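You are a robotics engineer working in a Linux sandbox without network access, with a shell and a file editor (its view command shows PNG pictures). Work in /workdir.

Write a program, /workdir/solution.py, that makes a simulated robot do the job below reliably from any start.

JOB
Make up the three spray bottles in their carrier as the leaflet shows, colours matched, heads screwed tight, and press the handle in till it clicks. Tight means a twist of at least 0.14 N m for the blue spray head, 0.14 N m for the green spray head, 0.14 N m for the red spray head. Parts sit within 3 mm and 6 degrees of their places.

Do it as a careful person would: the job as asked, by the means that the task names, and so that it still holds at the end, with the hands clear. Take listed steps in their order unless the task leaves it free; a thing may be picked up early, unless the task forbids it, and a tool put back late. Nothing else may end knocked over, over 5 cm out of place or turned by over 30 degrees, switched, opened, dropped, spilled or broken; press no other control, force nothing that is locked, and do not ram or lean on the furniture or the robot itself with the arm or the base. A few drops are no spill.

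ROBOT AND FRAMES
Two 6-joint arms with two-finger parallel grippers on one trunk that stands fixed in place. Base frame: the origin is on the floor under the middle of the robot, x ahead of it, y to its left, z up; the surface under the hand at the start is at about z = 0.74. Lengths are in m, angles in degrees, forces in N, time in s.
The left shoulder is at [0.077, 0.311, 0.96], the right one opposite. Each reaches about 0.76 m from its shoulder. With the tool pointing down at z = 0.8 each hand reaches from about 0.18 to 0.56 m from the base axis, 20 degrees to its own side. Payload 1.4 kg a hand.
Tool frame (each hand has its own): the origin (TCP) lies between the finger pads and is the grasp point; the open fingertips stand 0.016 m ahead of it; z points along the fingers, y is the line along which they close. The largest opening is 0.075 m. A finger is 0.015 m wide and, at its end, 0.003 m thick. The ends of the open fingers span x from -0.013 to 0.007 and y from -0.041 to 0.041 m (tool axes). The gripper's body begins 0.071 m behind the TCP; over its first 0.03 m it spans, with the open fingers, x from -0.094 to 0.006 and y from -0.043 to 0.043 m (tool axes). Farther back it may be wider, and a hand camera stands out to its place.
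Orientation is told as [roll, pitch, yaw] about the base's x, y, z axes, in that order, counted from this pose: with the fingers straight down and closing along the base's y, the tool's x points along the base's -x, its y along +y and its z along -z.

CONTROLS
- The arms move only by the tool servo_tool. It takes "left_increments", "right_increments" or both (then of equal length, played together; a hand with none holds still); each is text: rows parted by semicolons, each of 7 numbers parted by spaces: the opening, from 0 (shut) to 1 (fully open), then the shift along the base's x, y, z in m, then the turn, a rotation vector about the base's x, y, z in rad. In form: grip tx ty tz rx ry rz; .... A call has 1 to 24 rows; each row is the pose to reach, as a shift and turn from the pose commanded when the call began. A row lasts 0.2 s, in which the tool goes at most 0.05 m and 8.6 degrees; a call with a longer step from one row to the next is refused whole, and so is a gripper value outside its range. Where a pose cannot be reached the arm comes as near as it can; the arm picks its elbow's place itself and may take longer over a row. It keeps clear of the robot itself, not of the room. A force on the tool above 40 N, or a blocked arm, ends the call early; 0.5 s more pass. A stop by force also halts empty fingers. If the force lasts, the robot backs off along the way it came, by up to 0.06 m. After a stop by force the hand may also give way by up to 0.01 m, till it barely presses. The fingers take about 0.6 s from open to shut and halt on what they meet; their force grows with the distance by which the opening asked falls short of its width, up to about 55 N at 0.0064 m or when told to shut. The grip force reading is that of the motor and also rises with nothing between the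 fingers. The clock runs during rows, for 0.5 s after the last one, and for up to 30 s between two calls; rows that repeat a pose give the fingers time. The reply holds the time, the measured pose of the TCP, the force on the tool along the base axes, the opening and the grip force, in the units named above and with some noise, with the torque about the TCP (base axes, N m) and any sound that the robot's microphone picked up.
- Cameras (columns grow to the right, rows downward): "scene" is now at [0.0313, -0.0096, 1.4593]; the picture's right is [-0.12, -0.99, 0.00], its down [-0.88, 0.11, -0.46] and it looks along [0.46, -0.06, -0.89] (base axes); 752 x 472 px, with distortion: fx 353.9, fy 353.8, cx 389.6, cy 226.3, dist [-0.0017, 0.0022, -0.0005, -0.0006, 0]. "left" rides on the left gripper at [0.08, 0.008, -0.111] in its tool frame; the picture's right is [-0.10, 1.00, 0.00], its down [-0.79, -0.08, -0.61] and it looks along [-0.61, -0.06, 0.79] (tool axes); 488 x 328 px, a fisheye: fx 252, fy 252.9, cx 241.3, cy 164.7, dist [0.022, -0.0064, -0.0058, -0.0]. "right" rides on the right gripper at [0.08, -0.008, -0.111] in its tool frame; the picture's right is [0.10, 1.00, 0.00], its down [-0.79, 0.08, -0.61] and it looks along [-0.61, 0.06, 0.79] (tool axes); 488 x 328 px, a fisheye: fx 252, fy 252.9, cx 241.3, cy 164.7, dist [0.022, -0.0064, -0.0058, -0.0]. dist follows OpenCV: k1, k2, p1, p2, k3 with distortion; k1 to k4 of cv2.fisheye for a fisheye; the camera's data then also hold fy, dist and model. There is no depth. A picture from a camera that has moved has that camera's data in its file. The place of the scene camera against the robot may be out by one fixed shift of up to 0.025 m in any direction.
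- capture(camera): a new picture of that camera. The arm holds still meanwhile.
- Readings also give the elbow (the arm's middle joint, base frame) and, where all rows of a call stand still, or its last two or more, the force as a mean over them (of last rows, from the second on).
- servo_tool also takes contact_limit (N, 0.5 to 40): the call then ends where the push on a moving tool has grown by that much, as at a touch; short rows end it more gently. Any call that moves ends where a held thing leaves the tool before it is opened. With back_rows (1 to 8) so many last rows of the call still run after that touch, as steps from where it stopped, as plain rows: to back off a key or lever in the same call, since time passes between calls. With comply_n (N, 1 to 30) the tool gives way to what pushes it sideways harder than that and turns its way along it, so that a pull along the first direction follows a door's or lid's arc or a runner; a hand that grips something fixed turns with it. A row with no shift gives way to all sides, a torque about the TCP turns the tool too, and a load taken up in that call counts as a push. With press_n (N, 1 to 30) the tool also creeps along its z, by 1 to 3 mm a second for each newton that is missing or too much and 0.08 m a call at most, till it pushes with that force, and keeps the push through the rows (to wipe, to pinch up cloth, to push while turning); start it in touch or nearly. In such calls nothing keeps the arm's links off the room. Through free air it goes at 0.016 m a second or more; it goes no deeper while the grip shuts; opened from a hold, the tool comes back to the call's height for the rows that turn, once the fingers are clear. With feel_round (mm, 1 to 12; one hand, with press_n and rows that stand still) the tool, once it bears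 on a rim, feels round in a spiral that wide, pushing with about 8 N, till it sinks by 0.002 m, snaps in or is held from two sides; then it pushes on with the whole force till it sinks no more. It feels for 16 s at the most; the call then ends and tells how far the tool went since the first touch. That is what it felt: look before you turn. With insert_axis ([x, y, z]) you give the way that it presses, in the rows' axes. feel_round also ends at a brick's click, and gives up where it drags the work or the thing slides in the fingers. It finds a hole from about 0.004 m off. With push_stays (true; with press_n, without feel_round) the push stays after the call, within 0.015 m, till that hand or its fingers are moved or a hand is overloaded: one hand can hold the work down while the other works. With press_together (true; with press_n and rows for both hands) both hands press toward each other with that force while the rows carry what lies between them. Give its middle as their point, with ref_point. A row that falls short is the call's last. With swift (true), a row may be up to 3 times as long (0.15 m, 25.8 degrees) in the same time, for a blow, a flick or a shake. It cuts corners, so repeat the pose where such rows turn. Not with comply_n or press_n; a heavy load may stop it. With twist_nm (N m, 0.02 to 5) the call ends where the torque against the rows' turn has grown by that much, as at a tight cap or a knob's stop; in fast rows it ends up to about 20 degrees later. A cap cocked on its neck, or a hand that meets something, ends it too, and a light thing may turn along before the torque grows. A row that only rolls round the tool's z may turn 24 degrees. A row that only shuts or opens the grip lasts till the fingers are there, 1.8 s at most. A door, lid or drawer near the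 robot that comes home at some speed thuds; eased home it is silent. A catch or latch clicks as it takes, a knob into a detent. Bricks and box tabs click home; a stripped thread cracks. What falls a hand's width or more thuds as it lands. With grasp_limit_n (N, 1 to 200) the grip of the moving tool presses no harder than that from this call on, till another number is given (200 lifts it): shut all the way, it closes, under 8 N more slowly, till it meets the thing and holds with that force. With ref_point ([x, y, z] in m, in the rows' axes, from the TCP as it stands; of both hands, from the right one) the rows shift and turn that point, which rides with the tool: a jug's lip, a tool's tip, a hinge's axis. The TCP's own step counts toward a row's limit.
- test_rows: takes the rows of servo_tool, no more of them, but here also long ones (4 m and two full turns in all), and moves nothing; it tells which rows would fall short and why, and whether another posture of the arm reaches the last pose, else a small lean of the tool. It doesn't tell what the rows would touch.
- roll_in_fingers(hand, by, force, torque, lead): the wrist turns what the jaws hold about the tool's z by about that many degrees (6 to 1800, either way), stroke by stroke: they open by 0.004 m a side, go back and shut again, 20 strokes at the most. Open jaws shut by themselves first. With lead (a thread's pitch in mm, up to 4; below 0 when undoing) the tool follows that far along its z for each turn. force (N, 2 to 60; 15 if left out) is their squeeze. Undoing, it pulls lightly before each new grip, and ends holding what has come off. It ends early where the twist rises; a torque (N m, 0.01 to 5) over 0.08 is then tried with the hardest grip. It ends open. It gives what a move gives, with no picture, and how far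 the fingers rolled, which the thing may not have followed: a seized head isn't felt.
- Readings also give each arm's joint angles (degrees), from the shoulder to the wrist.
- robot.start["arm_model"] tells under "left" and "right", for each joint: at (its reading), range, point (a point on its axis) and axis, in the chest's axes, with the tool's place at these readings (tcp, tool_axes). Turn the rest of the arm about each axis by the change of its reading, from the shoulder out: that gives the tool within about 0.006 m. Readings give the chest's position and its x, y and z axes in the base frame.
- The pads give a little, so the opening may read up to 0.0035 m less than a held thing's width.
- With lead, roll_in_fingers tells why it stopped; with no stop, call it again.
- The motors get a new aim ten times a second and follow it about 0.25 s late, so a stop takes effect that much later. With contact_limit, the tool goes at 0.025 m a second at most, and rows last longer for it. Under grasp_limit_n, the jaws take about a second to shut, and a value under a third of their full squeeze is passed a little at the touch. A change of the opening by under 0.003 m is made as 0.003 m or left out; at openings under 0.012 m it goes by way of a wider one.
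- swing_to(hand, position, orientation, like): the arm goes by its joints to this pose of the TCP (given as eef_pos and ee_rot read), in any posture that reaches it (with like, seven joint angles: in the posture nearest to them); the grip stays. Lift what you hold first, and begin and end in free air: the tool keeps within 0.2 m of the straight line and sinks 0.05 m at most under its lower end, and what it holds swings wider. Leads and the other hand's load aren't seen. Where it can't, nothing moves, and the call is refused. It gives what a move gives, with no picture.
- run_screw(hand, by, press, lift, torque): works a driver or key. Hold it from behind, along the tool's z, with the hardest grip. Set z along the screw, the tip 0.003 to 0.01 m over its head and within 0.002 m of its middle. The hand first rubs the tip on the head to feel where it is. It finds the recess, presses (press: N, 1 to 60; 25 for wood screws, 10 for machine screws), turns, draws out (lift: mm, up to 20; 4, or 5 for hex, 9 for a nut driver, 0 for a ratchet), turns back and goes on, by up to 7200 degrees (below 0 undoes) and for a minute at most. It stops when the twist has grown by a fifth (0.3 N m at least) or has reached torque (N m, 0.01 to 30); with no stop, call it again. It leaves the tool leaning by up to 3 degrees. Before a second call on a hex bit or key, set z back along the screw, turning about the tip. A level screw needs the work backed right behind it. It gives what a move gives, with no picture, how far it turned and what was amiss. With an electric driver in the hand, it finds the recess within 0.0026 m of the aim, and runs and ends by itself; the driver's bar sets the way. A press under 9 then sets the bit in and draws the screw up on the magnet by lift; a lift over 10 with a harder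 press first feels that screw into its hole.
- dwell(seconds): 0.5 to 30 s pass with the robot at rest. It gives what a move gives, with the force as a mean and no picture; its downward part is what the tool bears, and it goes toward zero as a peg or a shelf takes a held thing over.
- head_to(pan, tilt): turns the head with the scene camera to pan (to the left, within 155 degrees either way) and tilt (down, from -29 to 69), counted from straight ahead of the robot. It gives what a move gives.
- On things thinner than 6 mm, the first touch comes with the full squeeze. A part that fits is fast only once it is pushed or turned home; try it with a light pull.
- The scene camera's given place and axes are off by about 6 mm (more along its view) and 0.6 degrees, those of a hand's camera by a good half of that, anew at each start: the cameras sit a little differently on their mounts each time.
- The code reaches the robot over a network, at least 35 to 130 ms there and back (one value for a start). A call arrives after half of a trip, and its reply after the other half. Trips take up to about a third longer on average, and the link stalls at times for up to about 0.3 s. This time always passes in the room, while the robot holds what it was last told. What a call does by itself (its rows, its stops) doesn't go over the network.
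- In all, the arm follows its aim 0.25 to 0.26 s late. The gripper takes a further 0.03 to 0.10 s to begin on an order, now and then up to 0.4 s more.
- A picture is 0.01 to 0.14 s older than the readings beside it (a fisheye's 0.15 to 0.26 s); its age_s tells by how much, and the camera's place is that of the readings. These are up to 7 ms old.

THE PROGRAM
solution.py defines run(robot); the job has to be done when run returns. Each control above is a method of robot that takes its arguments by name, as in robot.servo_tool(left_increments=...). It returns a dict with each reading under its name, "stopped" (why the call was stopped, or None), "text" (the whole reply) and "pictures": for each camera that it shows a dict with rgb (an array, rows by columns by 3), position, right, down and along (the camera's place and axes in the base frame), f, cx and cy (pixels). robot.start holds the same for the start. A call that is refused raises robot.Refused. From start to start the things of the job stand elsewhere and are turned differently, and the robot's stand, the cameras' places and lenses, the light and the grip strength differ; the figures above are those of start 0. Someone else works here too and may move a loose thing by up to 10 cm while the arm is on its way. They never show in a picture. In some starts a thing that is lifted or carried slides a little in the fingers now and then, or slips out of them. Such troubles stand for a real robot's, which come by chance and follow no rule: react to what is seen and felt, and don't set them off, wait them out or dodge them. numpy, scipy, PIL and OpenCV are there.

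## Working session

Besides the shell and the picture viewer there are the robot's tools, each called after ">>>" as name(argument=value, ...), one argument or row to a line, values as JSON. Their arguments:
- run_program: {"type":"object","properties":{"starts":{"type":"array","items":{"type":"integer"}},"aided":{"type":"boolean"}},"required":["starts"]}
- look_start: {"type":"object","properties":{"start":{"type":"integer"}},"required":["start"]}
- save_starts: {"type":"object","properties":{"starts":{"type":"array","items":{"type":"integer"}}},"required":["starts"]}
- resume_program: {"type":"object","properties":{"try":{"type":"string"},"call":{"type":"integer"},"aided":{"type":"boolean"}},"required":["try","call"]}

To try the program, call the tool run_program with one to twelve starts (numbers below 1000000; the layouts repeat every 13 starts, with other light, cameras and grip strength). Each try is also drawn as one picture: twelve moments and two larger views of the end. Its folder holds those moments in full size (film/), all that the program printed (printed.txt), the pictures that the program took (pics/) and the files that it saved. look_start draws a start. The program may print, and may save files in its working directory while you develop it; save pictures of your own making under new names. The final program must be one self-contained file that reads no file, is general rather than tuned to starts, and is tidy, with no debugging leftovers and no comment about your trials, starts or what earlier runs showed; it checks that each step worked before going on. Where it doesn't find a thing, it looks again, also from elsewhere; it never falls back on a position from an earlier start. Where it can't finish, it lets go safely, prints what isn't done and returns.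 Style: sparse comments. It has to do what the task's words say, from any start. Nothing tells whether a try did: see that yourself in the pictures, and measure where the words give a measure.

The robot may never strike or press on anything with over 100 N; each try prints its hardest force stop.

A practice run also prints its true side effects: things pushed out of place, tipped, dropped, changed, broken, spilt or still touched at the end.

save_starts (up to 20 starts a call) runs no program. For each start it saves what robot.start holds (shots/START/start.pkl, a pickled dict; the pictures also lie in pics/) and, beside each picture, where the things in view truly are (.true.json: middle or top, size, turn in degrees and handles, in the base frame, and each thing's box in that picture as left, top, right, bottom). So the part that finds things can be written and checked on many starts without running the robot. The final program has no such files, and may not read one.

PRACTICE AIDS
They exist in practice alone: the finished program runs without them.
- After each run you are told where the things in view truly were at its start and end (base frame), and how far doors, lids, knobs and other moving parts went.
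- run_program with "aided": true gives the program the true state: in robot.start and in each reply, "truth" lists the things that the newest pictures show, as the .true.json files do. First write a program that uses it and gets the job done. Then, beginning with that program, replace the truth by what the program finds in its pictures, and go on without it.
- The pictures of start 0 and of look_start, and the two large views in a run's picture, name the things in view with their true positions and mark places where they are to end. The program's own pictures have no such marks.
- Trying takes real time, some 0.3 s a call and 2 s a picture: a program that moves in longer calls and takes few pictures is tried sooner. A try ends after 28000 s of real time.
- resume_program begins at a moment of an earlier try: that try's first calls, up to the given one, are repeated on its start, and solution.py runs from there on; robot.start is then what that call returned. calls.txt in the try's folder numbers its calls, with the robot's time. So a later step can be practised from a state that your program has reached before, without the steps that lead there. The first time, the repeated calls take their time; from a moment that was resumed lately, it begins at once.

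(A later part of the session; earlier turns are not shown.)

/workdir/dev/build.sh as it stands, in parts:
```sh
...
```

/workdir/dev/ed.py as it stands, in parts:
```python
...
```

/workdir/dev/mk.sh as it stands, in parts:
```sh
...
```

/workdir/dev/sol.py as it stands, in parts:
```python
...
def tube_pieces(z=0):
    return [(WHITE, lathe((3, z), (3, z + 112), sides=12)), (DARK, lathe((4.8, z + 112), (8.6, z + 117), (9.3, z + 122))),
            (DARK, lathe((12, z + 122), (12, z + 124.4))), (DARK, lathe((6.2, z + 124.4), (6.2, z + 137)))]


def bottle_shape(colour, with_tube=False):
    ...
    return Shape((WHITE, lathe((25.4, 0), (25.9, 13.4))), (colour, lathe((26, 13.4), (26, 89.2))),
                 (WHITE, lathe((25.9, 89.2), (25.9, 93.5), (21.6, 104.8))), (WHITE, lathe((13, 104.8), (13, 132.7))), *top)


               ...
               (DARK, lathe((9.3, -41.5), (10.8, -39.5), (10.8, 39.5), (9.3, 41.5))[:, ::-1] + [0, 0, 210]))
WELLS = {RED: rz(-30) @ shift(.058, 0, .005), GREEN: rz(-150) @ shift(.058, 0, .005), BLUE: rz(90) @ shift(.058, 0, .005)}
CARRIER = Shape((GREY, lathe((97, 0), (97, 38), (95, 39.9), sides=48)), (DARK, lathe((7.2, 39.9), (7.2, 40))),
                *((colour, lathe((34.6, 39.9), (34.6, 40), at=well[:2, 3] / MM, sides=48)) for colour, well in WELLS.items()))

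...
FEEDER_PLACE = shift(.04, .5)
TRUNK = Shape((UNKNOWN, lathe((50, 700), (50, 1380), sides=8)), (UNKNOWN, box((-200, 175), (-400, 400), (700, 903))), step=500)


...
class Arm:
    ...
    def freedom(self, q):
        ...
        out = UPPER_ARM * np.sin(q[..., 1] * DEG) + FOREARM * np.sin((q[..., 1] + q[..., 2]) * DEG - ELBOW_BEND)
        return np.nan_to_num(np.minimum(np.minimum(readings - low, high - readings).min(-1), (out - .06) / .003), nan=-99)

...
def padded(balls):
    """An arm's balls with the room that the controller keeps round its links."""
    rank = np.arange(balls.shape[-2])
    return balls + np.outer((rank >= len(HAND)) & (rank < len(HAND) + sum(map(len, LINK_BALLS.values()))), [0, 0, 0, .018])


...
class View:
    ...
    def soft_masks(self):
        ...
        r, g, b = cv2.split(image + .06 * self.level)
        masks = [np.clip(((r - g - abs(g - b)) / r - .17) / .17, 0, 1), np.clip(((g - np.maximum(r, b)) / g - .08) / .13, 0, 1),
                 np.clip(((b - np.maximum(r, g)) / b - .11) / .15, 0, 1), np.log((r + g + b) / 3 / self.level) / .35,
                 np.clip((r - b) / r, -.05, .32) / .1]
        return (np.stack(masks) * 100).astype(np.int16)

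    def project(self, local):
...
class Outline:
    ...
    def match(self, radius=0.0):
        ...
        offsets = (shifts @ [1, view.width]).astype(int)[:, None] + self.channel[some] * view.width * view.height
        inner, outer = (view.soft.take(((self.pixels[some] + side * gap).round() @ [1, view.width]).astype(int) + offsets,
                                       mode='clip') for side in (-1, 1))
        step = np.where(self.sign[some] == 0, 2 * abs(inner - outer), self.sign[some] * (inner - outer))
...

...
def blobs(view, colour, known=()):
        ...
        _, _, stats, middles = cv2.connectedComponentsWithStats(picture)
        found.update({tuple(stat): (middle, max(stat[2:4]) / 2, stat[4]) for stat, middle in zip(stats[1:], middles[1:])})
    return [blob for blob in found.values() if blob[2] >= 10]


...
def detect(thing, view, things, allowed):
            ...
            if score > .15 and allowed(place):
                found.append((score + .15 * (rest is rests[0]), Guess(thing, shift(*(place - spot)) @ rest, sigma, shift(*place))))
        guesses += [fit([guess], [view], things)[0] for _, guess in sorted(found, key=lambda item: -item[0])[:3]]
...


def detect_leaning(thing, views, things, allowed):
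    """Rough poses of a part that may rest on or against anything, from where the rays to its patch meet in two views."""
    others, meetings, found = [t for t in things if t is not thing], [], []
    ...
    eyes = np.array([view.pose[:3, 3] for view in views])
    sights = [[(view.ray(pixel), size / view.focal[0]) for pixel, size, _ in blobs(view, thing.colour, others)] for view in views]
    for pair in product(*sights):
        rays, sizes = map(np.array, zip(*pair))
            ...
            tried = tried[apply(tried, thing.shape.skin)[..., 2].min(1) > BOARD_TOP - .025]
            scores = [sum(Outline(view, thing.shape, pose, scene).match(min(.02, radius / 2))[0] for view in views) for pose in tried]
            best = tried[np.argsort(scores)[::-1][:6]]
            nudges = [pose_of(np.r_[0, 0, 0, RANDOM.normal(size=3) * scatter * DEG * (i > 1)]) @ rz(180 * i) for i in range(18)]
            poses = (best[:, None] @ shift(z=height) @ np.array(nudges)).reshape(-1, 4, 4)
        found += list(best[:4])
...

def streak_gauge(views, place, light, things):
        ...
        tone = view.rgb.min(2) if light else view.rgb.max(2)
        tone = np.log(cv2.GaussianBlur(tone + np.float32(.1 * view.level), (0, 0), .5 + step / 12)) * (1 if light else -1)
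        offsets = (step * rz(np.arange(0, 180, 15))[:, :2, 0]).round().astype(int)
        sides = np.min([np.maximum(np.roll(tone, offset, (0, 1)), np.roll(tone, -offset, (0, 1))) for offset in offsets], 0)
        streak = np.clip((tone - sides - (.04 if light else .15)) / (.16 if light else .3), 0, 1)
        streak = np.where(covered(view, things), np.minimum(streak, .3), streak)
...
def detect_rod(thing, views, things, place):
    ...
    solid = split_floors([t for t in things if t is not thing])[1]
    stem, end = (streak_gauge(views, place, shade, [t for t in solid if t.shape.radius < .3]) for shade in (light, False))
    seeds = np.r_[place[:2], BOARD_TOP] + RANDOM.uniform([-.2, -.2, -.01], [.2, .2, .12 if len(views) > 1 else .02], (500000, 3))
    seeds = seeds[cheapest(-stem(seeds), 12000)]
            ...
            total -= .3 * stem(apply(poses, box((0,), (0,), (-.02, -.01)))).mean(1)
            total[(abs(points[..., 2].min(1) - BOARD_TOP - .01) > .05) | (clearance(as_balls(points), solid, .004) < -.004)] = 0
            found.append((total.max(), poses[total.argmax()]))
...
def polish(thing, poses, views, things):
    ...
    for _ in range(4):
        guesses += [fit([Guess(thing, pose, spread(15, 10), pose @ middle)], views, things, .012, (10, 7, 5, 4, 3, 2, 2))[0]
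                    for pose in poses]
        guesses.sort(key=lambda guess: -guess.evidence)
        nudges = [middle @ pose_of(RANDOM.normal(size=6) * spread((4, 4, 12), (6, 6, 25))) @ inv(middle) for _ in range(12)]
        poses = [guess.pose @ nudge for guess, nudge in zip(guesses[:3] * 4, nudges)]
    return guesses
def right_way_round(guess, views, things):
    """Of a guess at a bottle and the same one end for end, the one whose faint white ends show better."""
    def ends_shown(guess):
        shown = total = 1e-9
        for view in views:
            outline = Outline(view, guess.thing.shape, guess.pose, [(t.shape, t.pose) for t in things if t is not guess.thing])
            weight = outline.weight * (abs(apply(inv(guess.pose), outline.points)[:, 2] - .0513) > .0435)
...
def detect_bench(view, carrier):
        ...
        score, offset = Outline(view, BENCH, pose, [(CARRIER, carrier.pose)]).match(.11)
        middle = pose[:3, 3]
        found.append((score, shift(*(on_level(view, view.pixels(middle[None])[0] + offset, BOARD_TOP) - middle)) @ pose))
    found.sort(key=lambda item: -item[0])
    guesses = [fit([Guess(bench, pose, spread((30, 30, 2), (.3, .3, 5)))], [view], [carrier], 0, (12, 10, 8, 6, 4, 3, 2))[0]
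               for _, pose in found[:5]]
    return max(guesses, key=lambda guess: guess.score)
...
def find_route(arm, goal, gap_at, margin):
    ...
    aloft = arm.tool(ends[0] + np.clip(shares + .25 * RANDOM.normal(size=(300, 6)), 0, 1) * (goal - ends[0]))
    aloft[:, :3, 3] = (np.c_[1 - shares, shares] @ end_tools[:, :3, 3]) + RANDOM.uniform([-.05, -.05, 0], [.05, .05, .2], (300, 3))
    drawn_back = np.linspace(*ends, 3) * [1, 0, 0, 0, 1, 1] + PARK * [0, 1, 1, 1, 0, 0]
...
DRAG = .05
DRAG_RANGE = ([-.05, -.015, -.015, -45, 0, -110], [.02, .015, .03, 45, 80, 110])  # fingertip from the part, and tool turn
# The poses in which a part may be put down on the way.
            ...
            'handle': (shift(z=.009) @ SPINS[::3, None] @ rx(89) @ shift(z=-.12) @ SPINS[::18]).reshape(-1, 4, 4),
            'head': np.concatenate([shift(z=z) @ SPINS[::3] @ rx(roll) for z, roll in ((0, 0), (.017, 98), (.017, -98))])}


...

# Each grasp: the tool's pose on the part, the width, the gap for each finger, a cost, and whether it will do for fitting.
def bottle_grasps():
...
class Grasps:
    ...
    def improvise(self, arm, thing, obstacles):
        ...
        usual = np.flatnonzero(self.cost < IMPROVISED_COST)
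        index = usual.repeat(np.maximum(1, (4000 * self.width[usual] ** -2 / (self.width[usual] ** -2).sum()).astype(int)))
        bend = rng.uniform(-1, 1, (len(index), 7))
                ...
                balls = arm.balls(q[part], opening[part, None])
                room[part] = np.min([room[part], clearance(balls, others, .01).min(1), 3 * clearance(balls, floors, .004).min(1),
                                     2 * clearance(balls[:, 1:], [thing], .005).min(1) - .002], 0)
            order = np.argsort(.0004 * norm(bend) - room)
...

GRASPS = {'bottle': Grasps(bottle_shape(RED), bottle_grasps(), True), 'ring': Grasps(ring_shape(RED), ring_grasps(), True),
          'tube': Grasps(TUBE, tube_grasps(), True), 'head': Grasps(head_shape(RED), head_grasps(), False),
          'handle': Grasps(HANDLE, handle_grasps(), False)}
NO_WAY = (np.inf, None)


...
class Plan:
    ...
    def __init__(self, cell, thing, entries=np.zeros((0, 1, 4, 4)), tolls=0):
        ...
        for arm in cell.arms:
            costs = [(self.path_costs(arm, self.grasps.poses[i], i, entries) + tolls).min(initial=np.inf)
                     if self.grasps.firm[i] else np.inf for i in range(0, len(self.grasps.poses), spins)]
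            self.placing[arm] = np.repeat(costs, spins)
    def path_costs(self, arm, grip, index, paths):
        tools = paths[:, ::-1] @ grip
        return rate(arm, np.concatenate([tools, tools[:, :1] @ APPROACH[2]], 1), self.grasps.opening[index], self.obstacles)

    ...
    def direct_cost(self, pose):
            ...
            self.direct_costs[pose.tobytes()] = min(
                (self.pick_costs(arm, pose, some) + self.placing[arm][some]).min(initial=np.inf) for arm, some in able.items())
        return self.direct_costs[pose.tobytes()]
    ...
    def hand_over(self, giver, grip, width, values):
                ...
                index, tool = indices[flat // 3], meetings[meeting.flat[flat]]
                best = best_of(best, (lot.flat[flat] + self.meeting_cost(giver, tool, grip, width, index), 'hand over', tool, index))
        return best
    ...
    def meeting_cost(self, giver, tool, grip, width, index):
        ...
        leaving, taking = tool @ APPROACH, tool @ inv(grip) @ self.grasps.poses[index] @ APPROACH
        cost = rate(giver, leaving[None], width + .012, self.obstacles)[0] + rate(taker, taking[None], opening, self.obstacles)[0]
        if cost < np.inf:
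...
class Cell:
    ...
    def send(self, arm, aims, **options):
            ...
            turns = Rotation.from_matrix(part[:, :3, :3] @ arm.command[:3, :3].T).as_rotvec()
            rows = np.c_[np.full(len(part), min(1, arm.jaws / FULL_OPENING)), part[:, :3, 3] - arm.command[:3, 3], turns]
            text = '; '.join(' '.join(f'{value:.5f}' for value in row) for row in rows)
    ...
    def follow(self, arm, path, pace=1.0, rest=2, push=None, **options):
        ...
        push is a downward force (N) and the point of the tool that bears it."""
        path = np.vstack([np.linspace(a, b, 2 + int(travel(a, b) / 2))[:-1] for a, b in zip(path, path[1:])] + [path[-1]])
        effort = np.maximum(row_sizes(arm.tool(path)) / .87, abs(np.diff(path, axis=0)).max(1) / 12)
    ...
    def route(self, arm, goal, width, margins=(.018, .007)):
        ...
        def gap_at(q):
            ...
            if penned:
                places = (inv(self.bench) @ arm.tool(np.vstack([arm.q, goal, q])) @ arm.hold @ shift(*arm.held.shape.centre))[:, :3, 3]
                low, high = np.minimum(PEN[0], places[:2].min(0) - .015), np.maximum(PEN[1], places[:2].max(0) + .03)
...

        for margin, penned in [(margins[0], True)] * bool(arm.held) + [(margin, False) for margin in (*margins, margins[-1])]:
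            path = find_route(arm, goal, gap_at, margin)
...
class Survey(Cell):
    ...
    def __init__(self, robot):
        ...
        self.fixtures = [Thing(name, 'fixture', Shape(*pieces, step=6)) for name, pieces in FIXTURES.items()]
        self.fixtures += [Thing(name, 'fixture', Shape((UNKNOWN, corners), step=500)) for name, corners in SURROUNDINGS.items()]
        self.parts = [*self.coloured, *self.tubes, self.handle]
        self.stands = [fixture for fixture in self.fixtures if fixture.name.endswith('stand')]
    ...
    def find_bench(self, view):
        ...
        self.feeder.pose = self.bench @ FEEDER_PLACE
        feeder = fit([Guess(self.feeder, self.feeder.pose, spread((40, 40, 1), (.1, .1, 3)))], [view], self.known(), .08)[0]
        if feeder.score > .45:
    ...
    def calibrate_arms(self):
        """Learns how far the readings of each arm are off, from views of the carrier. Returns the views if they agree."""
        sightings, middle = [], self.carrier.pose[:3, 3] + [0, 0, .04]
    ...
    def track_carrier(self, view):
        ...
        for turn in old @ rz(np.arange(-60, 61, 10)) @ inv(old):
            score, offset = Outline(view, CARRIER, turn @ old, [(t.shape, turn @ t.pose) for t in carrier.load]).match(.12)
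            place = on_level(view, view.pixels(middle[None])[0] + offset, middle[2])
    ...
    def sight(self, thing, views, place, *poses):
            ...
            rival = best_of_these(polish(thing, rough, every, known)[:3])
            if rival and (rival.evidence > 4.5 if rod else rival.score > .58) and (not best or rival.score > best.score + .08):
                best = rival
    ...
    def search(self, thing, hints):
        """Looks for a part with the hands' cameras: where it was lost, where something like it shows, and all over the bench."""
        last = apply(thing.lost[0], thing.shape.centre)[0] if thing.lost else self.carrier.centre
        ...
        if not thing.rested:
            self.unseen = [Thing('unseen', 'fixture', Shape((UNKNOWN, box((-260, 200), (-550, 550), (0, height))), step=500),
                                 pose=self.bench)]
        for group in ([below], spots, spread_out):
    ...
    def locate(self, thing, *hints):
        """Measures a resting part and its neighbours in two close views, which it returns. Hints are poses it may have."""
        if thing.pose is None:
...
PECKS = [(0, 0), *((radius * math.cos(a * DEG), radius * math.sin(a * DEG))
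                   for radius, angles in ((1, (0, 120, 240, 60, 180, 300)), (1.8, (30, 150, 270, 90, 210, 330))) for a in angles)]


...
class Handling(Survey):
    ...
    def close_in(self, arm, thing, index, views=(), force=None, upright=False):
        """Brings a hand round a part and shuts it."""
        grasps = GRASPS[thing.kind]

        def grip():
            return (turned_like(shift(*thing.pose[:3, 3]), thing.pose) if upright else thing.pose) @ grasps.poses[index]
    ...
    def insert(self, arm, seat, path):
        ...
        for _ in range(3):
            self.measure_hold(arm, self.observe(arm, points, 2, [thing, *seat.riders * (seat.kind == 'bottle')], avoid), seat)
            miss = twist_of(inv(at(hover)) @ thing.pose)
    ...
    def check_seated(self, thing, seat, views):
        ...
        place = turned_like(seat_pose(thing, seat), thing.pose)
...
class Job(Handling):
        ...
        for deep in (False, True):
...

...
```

```bash
cd /workdir/dev; cp -r src src_048; cp sol.py /tmp/sol_before.py; cat > /tmp/e.py <<'EOF'
from ed import sub
P = [
('20', '''    return [(WHITE, lathe((3, z), (3, z + 112), sides=12)), (DARK, lathe((4.8, z + 112), (8.6, z + 117), (9.3, z + 122))),
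''', '''    return [(WHITE, lathe((3, z), (3, z + 112), sides=12)),
            (DARK, lathe((4.8, z + 112), (8.6, z + 117), (9.3, z + 122))),
'''),
('20', '''(21.6, 104.8))), (WHITE, lathe((13, 104.8), (13, 132.7))), *top)''', '''(21.6, 104.8))),
                 (WHITE, lathe((13, 104.8), (13, 132.7))), *top)'''),
('20', '''WELLS = {RED: rz(-30) @ shift(.058, 0, .005), GREEN: rz(-150) @ shift(.058, 0, .005), BLUE: rz(90) @ shift(.058, 0, .005)}''',
       '''WELLS = {colour: rz(angle) @ shift(.058, 0, .005) for colour, angle in ((RED, -30), (GREEN, -150), (BLUE, 90))}'''),
('20', '''sides=48)) for colour, well in WELLS.items()))''', '''sides=48))
                  for colour, well in WELLS.items()))'''),
('20', '''TRUNK = Shape((UNKNOWN, lathe((50, 700), (50, 1380), sides=8)), (UNKNOWN''', '''TRUNK = Shape((UNKNOWN, lathe((50, 700), (50, 1380), sides=8)),
              (UNKNOWN'''),
('30', '''        return np.nan_to_num(np.minimum(np.minimum(readings - low, high - readings).min(-1), (out - .06) / .003), nan=-99)''',
       '''        to_limit = np.minimum(readings - low, high - readings).min(-1)
        return np.nan_to_num(np.minimum(to_limit, (out - .06) / .003), nan=-99)'''),
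('30', '''    rank = np.arange(balls.shape[-2])
    return balls + np.outer((rank >= len(HAND)) & (rank < len(HAND) + sum(map(len, LINK_BALLS.values()))), [0, 0, 0, .018])''',
       '''    rank = np.arange(balls.shape[-2]) - len(HAND)
    return balls + np.outer((rank >= 0) & (rank < sum(map(len, LINK_BALLS.values()))), [0, 0, 0, .018])'''),
('40', '''/ .17, 0, 1), np.clip(((g - np.maximum(r, b)) / g - .08) / .13, 0, 1),
                 np.clip(((b - np.maximum(r, g)) / b - .11) / .15, 0, 1), np.log((r + g + b) / 3 / self.level) / .35,
''', '''/ .17, 0, 1),
                 np.clip(((g - np.maximum(r, b)) / g - .08) / .13, 0, 1),
                 np.clip(((b - np.maximum(r, g)) / b - .11) / .15, 0, 1),
                 np.log((r + g + b) / 3 / self.level) / .35,
'''),
('40', '''        inner, outer = (view.soft.take(((self.pixels[some] + side * gap).round() @ [1, view.width]).astype(int) + offsets,
                                       mode='clip') for side in (-1, 1))''',
       '''        sides = (((self.pixels[some] + side * gap).round() @ [1, view.width]).astype(int) for side in (-1, 1))
        inner, outer = (view.soft.take(side + offsets, mode='clip') for side in sides)'''),
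('40', '''        found.update({tuple(stat): (middle, max(stat[2:4]) / 2, stat[4]) for stat, middle in zip(stats[1:], middles[1:])})''',
       '''        for stat, middle in zip(stats[1:], middles[1:]):
            found[tuple(stat)] = middle, max(stat[2:4]) / 2, stat[4]'''),
('40', '''                found.append((score + .15 * (rest is rests[0]), Guess(thing, shift(*(place - spot)) @ rest, sigma, shift(*place))))''',
       '''                guess = Guess(thing, shift(*(place - spot)) @ rest, sigma, shift(*place))
                found.append((score + .15 * (rest is rests[0]), guess))'''),
('40', '''"""Rough poses of a part that may rest on or against anything, from where the rays to its patch meet in two views."""''',
       '''"""Rough poses of a part that may lean on anything, from where the rays to its patch meet in two views."""'''),
('40', '''blobs(view, thing.colour, others)] for view in views]''', '''blobs(view, thing.colour, others)]
              for view in views]'''),
('40', '''[0] for view in views) for pose in tried]''', '''[0] for view in views)
                      for pose in tried]'''),
('40', '''@ rz(180 * i) for i in range(18)]''', '''@ rz(180 * i)
                      for i in range(18)]'''),
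('40', '''        tone = np.log(cv2.GaussianBlur(tone + np.float32(.1 * view.level), (0, 0), .5 + step / 12)) * (1 if light else -1)''',
       '''        tone = cv2.GaussianBlur(tone + np.float32(.1 * view.level), (0, 0), .5 + step / 12)
        tone = np.log(tone) * (1 if light else -1)'''),
('40', '''np.roll(tone, -offset, (0, 1))) for offset in offsets], 0)''', '''np.roll(tone, -offset, (0, 1)))
                        for offset in offsets], 0)'''),
('40', '''    stem, end = (streak_gauge(views, place, shade, [t for t in solid if t.shape.radius < .3]) for shade in (light, False))
    seeds = np.r_[place[:2], BOARD_TOP] + RANDOM.uniform([-.2, -.2, -.01], [.2, .2, .12 if len(views) > 1 else .02], (500000, 3))''',
       '''    small, top = [t for t in solid if t.shape.radius < .3], .12 if len(views) > 1 else .02
    stem, end = (streak_gauge(views, place, shade, small) for shade in (light, False))
    seeds = np.r_[place[:2], BOARD_TOP] + RANDOM.uniform([-.2, -.2, -.01], [.2, .2, top], (500000, 3))'''),
('40', '''            total[(abs(points[..., 2].min(1) - BOARD_TOP - .01) > .05) | (clearance(as_balls(points), solid, .004) < -.004)] = 0''',
       '''            total[abs(points[..., 2].min(1) - BOARD_TOP - .01) > .05] = 0
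            total[clearance(as_balls(points), solid, .004) < -.004] = 0'''),
('40', '''        guesses += [fit([Guess(thing, pose, spread(15, 10), pose @ middle)], views, things, .012, (10, 7, 5, 4, 3, 2, 2))[0]
                    for pose in poses]''', '''        for pose in poses:
            guess = Guess(thing, pose, spread(15, 10), pose @ middle)
            guesses += fit([guess], views, things, .012, (10, 7, 5, 4, 3, 2, 2))'''),
('40', '''@ inv(middle) for _ in range(12)]''', '''@ inv(middle)
                  for _ in range(12)]'''),
('40', '''    def ends_shown(guess):
        shown = total = 1e-9
        for view in views:
            outline = Outline(view, guess.thing.shape, guess.pose, [(t.shape, t.pose) for t in things if t is not guess.thing])''',
       '''    scene = [(t.shape, t.pose) for t in things if t is not guess.thing]

    def ends_shown(guess):
        shown = total = 1e-9
        for view in views:
            outline = Outline(view, guess.thing.shape, guess.pose, scene)'''),
('40', '''        middle = pose[:3, 3]
        found.append((score, shift(*(on_level(view, view.pixels(middle[None])[0] + offset, BOARD_TOP) - middle)) @ pose))
    found.sort(key=lambda item: -item[0])
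    guesses = [fit([Guess(bench, pose, spread((30, 30, 2), (.3, .3, 5)))], [view], [carrier], 0, (12, 10, 8, 6, 4, 3, 2))[0]
               for _, pose in found[:5]]''', '''        place = on_level(view, view.pixels(pose[None, :3, 3])[0] + offset, BOARD_TOP)
        found.append((score, Guess(bench, shift(*place) @ rz(yaw), spread((30, 30, 2), (.3, .3, 5)))))
    found.sort(key=lambda item: -item[0])
    guesses = [fit([guess], [view], [carrier], 0, (12, 10, 8, 6, 4, 3, 2))[0] for _, guess in found[:5]]'''),
('50', '''    aloft[:, :3, 3] = (np.c_[1 - shares, shares] @ end_tools[:, :3, 3]) + RANDOM.uniform([-.05, -.05, 0], [.05, .05, .2], (300, 3))''',
       '''    aloft[:, :3, 3] = np.c_[1 - shares, shares] @ end_tools[:, :3, 3]
    aloft[:, :3, 3] += RANDOM.uniform([-.05, -.05, 0], [.05, .05, .2], (300, 3))'''),
('55', '''DRAG_RANGE = ([-.05, -.015, -.015, -45, 0, -110], [.02, .015, .03, 45, 80, 110])  # fingertip from the part, and tool turn''',
       '''DRAG_RANGE = ([-.05, -.015, -.015, -45, 0, -110], [.02, .015, .03, 45, 80, 110])  # fingertip's place and tool's turn'''),
('55', '''@ rx(roll) for z, roll in ((0, 0), (.017, 98), (.017, -98))])}''', '''@ rx(roll)
                                    for z, roll in ((0, 0), (.017, 98), (.017, -98))])}'''),
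('55', '''# Each grasp: the tool's pose on the part, the width, the gap for each finger, a cost, and whether it will do for fitting.''',
       '''# Each grasp: the tool's pose on the part, the width, the gap for each finger, a cost, and whether it is firm.'''),
('55', '''        index = usual.repeat(np.maximum(1, (4000 * self.width[usual] ** -2 / (self.width[usual] ** -2).sum()).astype(int)))''',
       '''        share = self.width[usual] ** -2
        index = usual.repeat(np.maximum(1, (4000 * share / share.sum()).astype(int)))'''),
('55', '''clearance(balls, others, .01).min(1), 3 * clearance(balls, floors, .004).min(1),''', '''clearance(balls, others, .01).min(1),
                                     3 * clearance(balls, floors, .004).min(1),'''),
('55', '''GRASPS = {'bottle': Grasps(bottle_shape(RED), bottle_grasps(), True), 'ring': Grasps(ring_shape(RED), ring_grasps(), True),
          'tube': Grasps(TUBE, tube_grasps(), True), 'head': Grasps(head_shape(RED), head_grasps(), False),
''', '''GRASPS = {'bottle': Grasps(bottle_shape(RED), bottle_grasps(), True),
          'ring': Grasps(ring_shape(RED), ring_grasps(), True),
          'tube': Grasps(TUBE, tube_grasps(), True),
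          'head': Grasps(head_shape(RED), head_grasps(), False),
'''),
('55', '''        return rate(arm, np.concatenate([tools, tools[:, :1] @ APPROACH[2]], 1), self.grasps.opening[index], self.obstacles)''',
       '''        tools = np.concatenate([tools, tools[:, :1] @ APPROACH[2]], 1)
        return rate(arm, tools, self.grasps.opening[index], self.obstacles)'''),
('55', '''.min(initial=np.inf) for arm, some in able.items())''', '''.min(initial=np.inf)
                for arm, some in able.items())'''),
('55', '''                best = best_of(best, (lot.flat[flat] + self.meeting_cost(giver, tool, grip, width, index), 'hand over', tool, index))''',
       '''                total = lot.flat[flat] + self.meeting_cost(giver, tool, grip, width, index)
                best = best_of(best, (total, 'hand over', tool, index))'''),
('55', '''        cost = rate(giver, leaving[None], width + .012, self.obstacles)[0] + rate(taker, taking[None], opening, self.obstacles)[0]''',
       '''        cost = (rate(giver, leaving[None], width + .012, self.obstacles)[0]
                + rate(taker, taking[None], opening, self.obstacles)[0])'''),
('60', '''            rows = np.c_[np.full(len(part), min(1, arm.jaws / FULL_OPENING)), part[:, :3, 3] - arm.command[:3, 3], turns]''',
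       '''            grips = np.full(len(part), min(1, arm.jaws / FULL_OPENING))
            rows = np.c_[grips, part[:, :3, 3] - arm.command[:3, 3], turns]'''),
('60', '''        path = np.vstack([np.linspace(a, b, 2 + int(travel(a, b) / 2))[:-1] for a, b in zip(path, path[1:])] + [path[-1]])''',
       '''        legs = [np.linspace(a, b, 2 + int(travel(a, b) / 2))[:-1] for a, b in zip(path, path[1:])]
        path = np.vstack([*legs, path[-1]])'''),
('60', '''                places = (inv(self.bench) @ arm.tool(np.vstack([arm.q, goal, q])) @ arm.hold @ shift(*arm.held.shape.centre))[:, :3, 3]''',
       '''                poses = inv(self.bench) @ arm.tool(np.vstack([arm.q, goal, q])) @ arm.hold
                places = apply(poses, arm.held.shape.centre[None])[:, 0]'''),
('60', '''        for margin, penned in [(margins[0], True)] * bool(arm.held) + [(margin, False) for margin in (*margins, margins[-1])]:''',
       '''        attempts = [(margins[0], True)] * bool(arm.held) + [(margin, False) for margin in (*margins, margins[-1])]
        for margin, penned in attempts:'''),
('70', '''step=500)) for name, corners in SURROUNDINGS.items()]''', '''step=500))
                          for name, corners in SURROUNDINGS.items()]'''),
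('70', '''        feeder = fit([Guess(self.feeder, self.feeder.pose, spread((40, 40, 1), (.1, .1, 3)))], [view], self.known(), .08)[0]''',
       '''        feeder = Guess(self.feeder, self.feeder.pose, spread((40, 40, 1), (.1, .1, 3)))
        fit([feeder], [view], self.known(), .08)'''),
('70', '''"""Learns how far the readings of each arm are off, from views of the carrier. Returns the views if they agree."""''',
       '''"""Learns how far each arm's readings are off, from views of the carrier. Returns the views if they agree."""'''),
('70', '''            score, offset = Outline(view, CARRIER, turn @ old, [(t.shape, turn @ t.pose) for t in carrier.load]).match(.12)''',
       '''            riders = [(t.shape, turn @ t.pose) for t in carrier.load]
            score, offset = Outline(view, CARRIER, turn @ old, riders).match(.12)'''),
('70', '''            if rival and (rival.evidence > 4.5 if rod else rival.score > .58) and (not best or rival.score > best.score + .08):''',
       '''            convincing = rival and (rival.evidence > 4.5 if rod else rival.score > .58)
            if convincing and (not best or rival.score > best.score + .08):'''),
('70', '''"""Looks for a part with the hands' cameras: where it was lost, where something like it shows, and all over the bench."""''',
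       '''"""Looks for a part with the hands' cameras: where it was lost, where its like shows, and all over the bench."""'''),
('70', '''            self.unseen = [Thing('unseen', 'fixture', Shape((UNKNOWN, box((-260, 200), (-550, 550), (0, height))), step=500),
                                 pose=self.bench)]''', '''            layer = Shape((UNKNOWN, box((-260, 200), (-550, 550), (0, height))), step=500)
            self.unseen = [Thing('unseen', 'fixture', layer, pose=self.bench)]'''),
('70', '''"""Measures a resting part and its neighbours in two close views, which it returns. Hints are poses it may have."""''',
       '''"""Measures a resting part and its neighbours in two close views, which it returns. Hints are likely poses."""'''),
('80', '''(1.8, (30, 150, 270, 90, 210, 330))) for a in angles)]''', '''(1.8, (30, 150, 270, 90, 210, 330)))
                   for a in angles)]'''),
('80', '''        grasps = GRASPS[thing.kind]
        if rate(taker, (thing.pose @ grasps.poses[index] @ APPROACH)[None], grasps.opening[index], self.resting())[0] == np.inf:''',
       '''        grasps = GRASPS[thing.kind]
        taking = thing.pose @ grasps.poses[index] @ APPROACH
        if rate(taker, taking[None], grasps.opening[index], self.resting())[0] == np.inf:'''),
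('80', '''            self.measure_hold(arm, self.observe(arm, points, 2, [thing, *seat.riders * (seat.kind == 'bottle')], avoid), seat)''',
       '''            views = self.observe(arm, points, 2, [thing, *seat.riders * (seat.kind == 'bottle')], avoid)
            self.measure_hold(arm, views, seat)'''),
('80', '''        trials = [fit([Guess(thing, pose, spread(4, (5, 5, 5 if thing.kind in ('head', 'handle') else .5))), self.seat_guess(seat)],
                      views, self.known(), .004) for pose in (place, thing.pose)]''',
       '''        sigma = spread(4, (5, 5, 5 if thing.kind in ('head', 'handle') else .5))
        trials = [fit([Guess(thing, pose, sigma), self.seat_guess(seat)], views, self.known(), .004)
                  for pose in (place, thing.pose)]'''),
('90', '''        cost, action, *details = Plan(self, thing, *self.entries(thing, seat)).onward(arm, inv(arm.hold), arm.grasp, deep=True)''',
       '''        plan = Plan(self, thing, *self.entries(thing, seat))
        cost, action, *details = plan.onward(arm, inv(arm.hold), arm.grasp, deep=True)'''),
('90', '''        if not self.check_seated(thing, seat, views) and not self.check_seated(thing, seat, self.close_views(thing, seat)):''',
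       '''        if not (self.check_seated(thing, seat, views) or self.check_seated(thing, seat, self.close_views(thing, seat))):'''),
('90', '''for t in (carrier, *carrier.load) if t.kind in ('carrier', 'head')])''', '''for t in (carrier, *carrier.load)
                          if t.kind in ('carrier', 'head')])'''),
('90', '''                    takings[arm, bottle] = rate(arm, tools, grasps.opening, self.resting(bottle)) + self.grudges(bottle, arm)''',
       '''                    takings[arm, bottle] = (rate(arm, tools, grasps.opening, self.resting(bottle))
                                            + self.grudges(bottle, arm))'''),
('90', '''            toll = grasps.cost + tilt_cost * (1 + grasps.poses[:, 2, 2]) + self.grudges(thing, arm) + (arm is not self.last_arm)''',
       '''            toll = (grasps.cost + tilt_cost * (1 + grasps.poses[:, 2, 2]) + self.grudges(thing, arm)
                    + (arm is not self.last_arm))'''),
('90', '''        path = arm.solve(axis @ shift(z=angles / 360 * THREAD_PITCH * (thing.kind == 'head')) @ rz(angles) @ inv(axis) @ tool)''',
       '''        leads = angles / 360 * THREAD_PITCH * (thing.kind == 'head')
        path = arm.solve(axis @ shift(z=leads) @ rz(angles) @ inv(axis) @ tool)'''),
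('90', '''"""One stroke toward a tight head. It counts as tight when it is down and has twice stood more than the twist asked."""''',
       '''"""One stroke toward a tight head: one that is down and has twice stood more than the twist asked."""'''),
('90', '''        return ([f'the {part.name} is not in its place' for part in self.parts if not part.seat]
                + [f'the {part.name} is not fast' for part in (*self.heads.values(), self.handle) if part.seat and not part.tight])''',
       '''        loose = [part for part in (*self.heads.values(), self.handle) if part.seat and not part.tight]
        return ([f'the {part.name} is not in its place' for part in self.parts if not part.seat]
                + [f'the {part.name} is not fast' for part in loose])'''),
]
for f, a, b in P: sub(f, a, b)
EOF
PYTHONPATH=. python /tmp/e.py; ./build.sh; awk 'length>120{print NR": "$0}' sol.py; python lint.py | grep -v "unused local"; grep -n "wanted" sol.py; wc -l sol.py
```

```text
674:def fit(guesses, views, things, radius=0.0, windows=(5, 4, 3, 2.5, 2, 2), wanted=None):
680:             if wanted is None or wanted(guesses[i].thing, views[j])]
766:    eye, wanted = view.pose[:3, 3], PATCHES[thing.kind][1]
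771:            yield pixel, .012 + abs(size * metres - wanted)
2631 sol.py
```

```bash
cd /workdir/dev; cat > /tmp/e.py <<'EOF'
from ed import sub
sub('40', "windows=(5, 4, 3, 2.5, 2, 2), wanted=None):", "windows=(5, 4, 3, 2.5, 2, 2)):")
sub('40', '''    pairs = [(i, j) for i, j in product(range(len(guesses)), range(len(views)))
             if wanted is None or wanted(guesses[i].thing, views[j])]

    def outlines():
        for i, j in pairs:
''', '''
    def outlines():
        for i, j in product(range(len(guesses)), range(len(views))):
''')
EOF
PYTHONPATH=. python /tmp/e.py; ./build.sh; python - <<'EOF'
import ast, re, collections
s = open('/workdir/dev/sol.py').read(); t = ast.parse(s)
words = collections.Counter(re.findall(r'[A-Za-z_]\w*', s))
for n in ast.walk(t):
    if isinstance(n, (ast.FunctionDef, ast.ClassDef)) and words[n.name] < 2: print('unused def', n.name)
    if isinstance(n, ast.FunctionDef):
        body = collections.Counter(m.id for m in ast.walk(n) if isinstance(m, ast.Name))
        for a in n.args.args:
            if a.arg not in body and a.arg != 'self': print('unused arg', n.name, a.arg)
        for a, d in zip(n.args.args[::-1], n.args.defaults[::-1]):
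            pass
    if isinstance(n, ast.Attribute) and isinstance(n.ctx, ast.Store) and words[n.attr] < 2: print('unused attr', n.attr)
for n in t.body:
    if isinstance(n, ast.Assign):
        for m in ast.walk(n.targets[0]):
            if isinstance(m, ast.Name) and words[m.id] < 2: print('unused const', m.id)
EOF
cat w5.py | head -30; grep -n "wanted" fv.py wrap.py st.py
```

```text
unused def run
from dv import *
import os,sol
def first(s):
    st=pickle.load(open(f'/workdir/shots/{s}/start.pkl','rb'))
    class R: start=st
    j=Job(R);j.follow=lambda *a,**k:None;j.call=lambda name,**k:dict(pictures=st['pictures'])
    return j,j.first_look()
def truth(s): return {t['name'].replace('spray ','').replace('neck ','').replace('bottle carrier','carrier').replace('carrying ',''):t for c in('left','right','scene') for t in json.load(open(f'/workdir/shots/{s}/pics/000_{c}.true.json'))['things']}
S=sorted(int(x) for x in os.listdir('/workdir/shots') if x.isdigit())
if __name__=='__main__':
  bad=n=0;t0=time.time()
  for s in S[int(sys.argv[1])::2]:
    try: j,v=first(s)
    except Trouble as e: print(s,s%13,e);continue
    T=truth(s);off=j.carrier.centre-T['carrier']['centre'];j.scan(v);out=[]
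    for t in j.coloured:
        if t.name not in T: continue
        c=np.array(T[t.name]['centre'])+off;P=c+box((-.02,.02),(-.02,.02),(0,));vis=v.shows(v.pixels(P),norm(P-v.pose[:3,3])).mean()
        n+=vis==1
        if t.pose is None:
            if vis==1: out.append(f'{t.name} none')
        elif norm((t.centre-c)[:2])>.025: out.append(f'{t.name} vis{vis:.1f} at {apply(inv(j.bench),t.centre)[0][:2].round(2)} off {norm((t.centre-c)[:2]):.2f}')
    bad+=len(out)
    if out: print(s,s%13,'; '.join(out))
  print('bad',bad,'of',n,'%.0fs'%(time.time()-t0))
```

```bash
cd /workdir/dev; (OMP_NUM_THREADS=1 timeout 550 python w5.py 0 > /tmp/o0 2>&1 & OMP_NUM_THREADS=1 timeout 550 python w5.py 1 > /tmp/o1 2>&1; wait); cat /tmp/o0 /tmp/o1 | cut -c1-200; rm -f resume/*.pkl; ./mk.sh
```

```text
4 4 the carrier and its bench were not found
8 8 blue head none
12 12 red ring none
40 1 green head vis0.2 at [-0.26  0.2 ] off 0.38
1010 9 the carrier and its bench were not found
1014 0 blue head none; green ring vis1.0 at [-0.01  0.06] off 0.27
1022 8 red head vis0.0 at [-0.26  0.24] off 0.61
1026 12 red ring none
1032 5 green head vis0.0 at [-0.22  0.15] off 0.34
1038 11 green head vis0.2 at [-0.19  0.13] off 0.28
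1040 0 green ring vis1.0 at [-0.02  0.06] off 0.27
1042 2 blue head none
1044 4 blue ring none
bad 12 of 268 244s
9 9 red head vis0.0 at [-0.1   0.16] off 0.42; green head vis0.0 at [-0.17  0.15] off 0.33
11 11 the carrier and its bench were not found
1001 0 blue head none
1013 12 red ring none
1019 5 blue bottle vis0.0 at [-0.03 -0.01] off 0.35
1027 0 blue head none
1029 2 red ring vis0.5 at [-0.15 -0.41] off 0.81
1039 12 red ring none
bad 8 of 258 241s
```

```bash
cd /workdir/dev; ./mk.sh; ls resume; cmp <(head -c $(stat -c %s sol.py) ../solution.py) sol.py && echo same; tail -2 ../solution.py; ls ../runs | tail -4
```

```text
same
    if 'file' not in k and LOG: log('PRINT', *a)
STOP = lambda job: False
046_start58
046_start59
047_start48
048_start48
```

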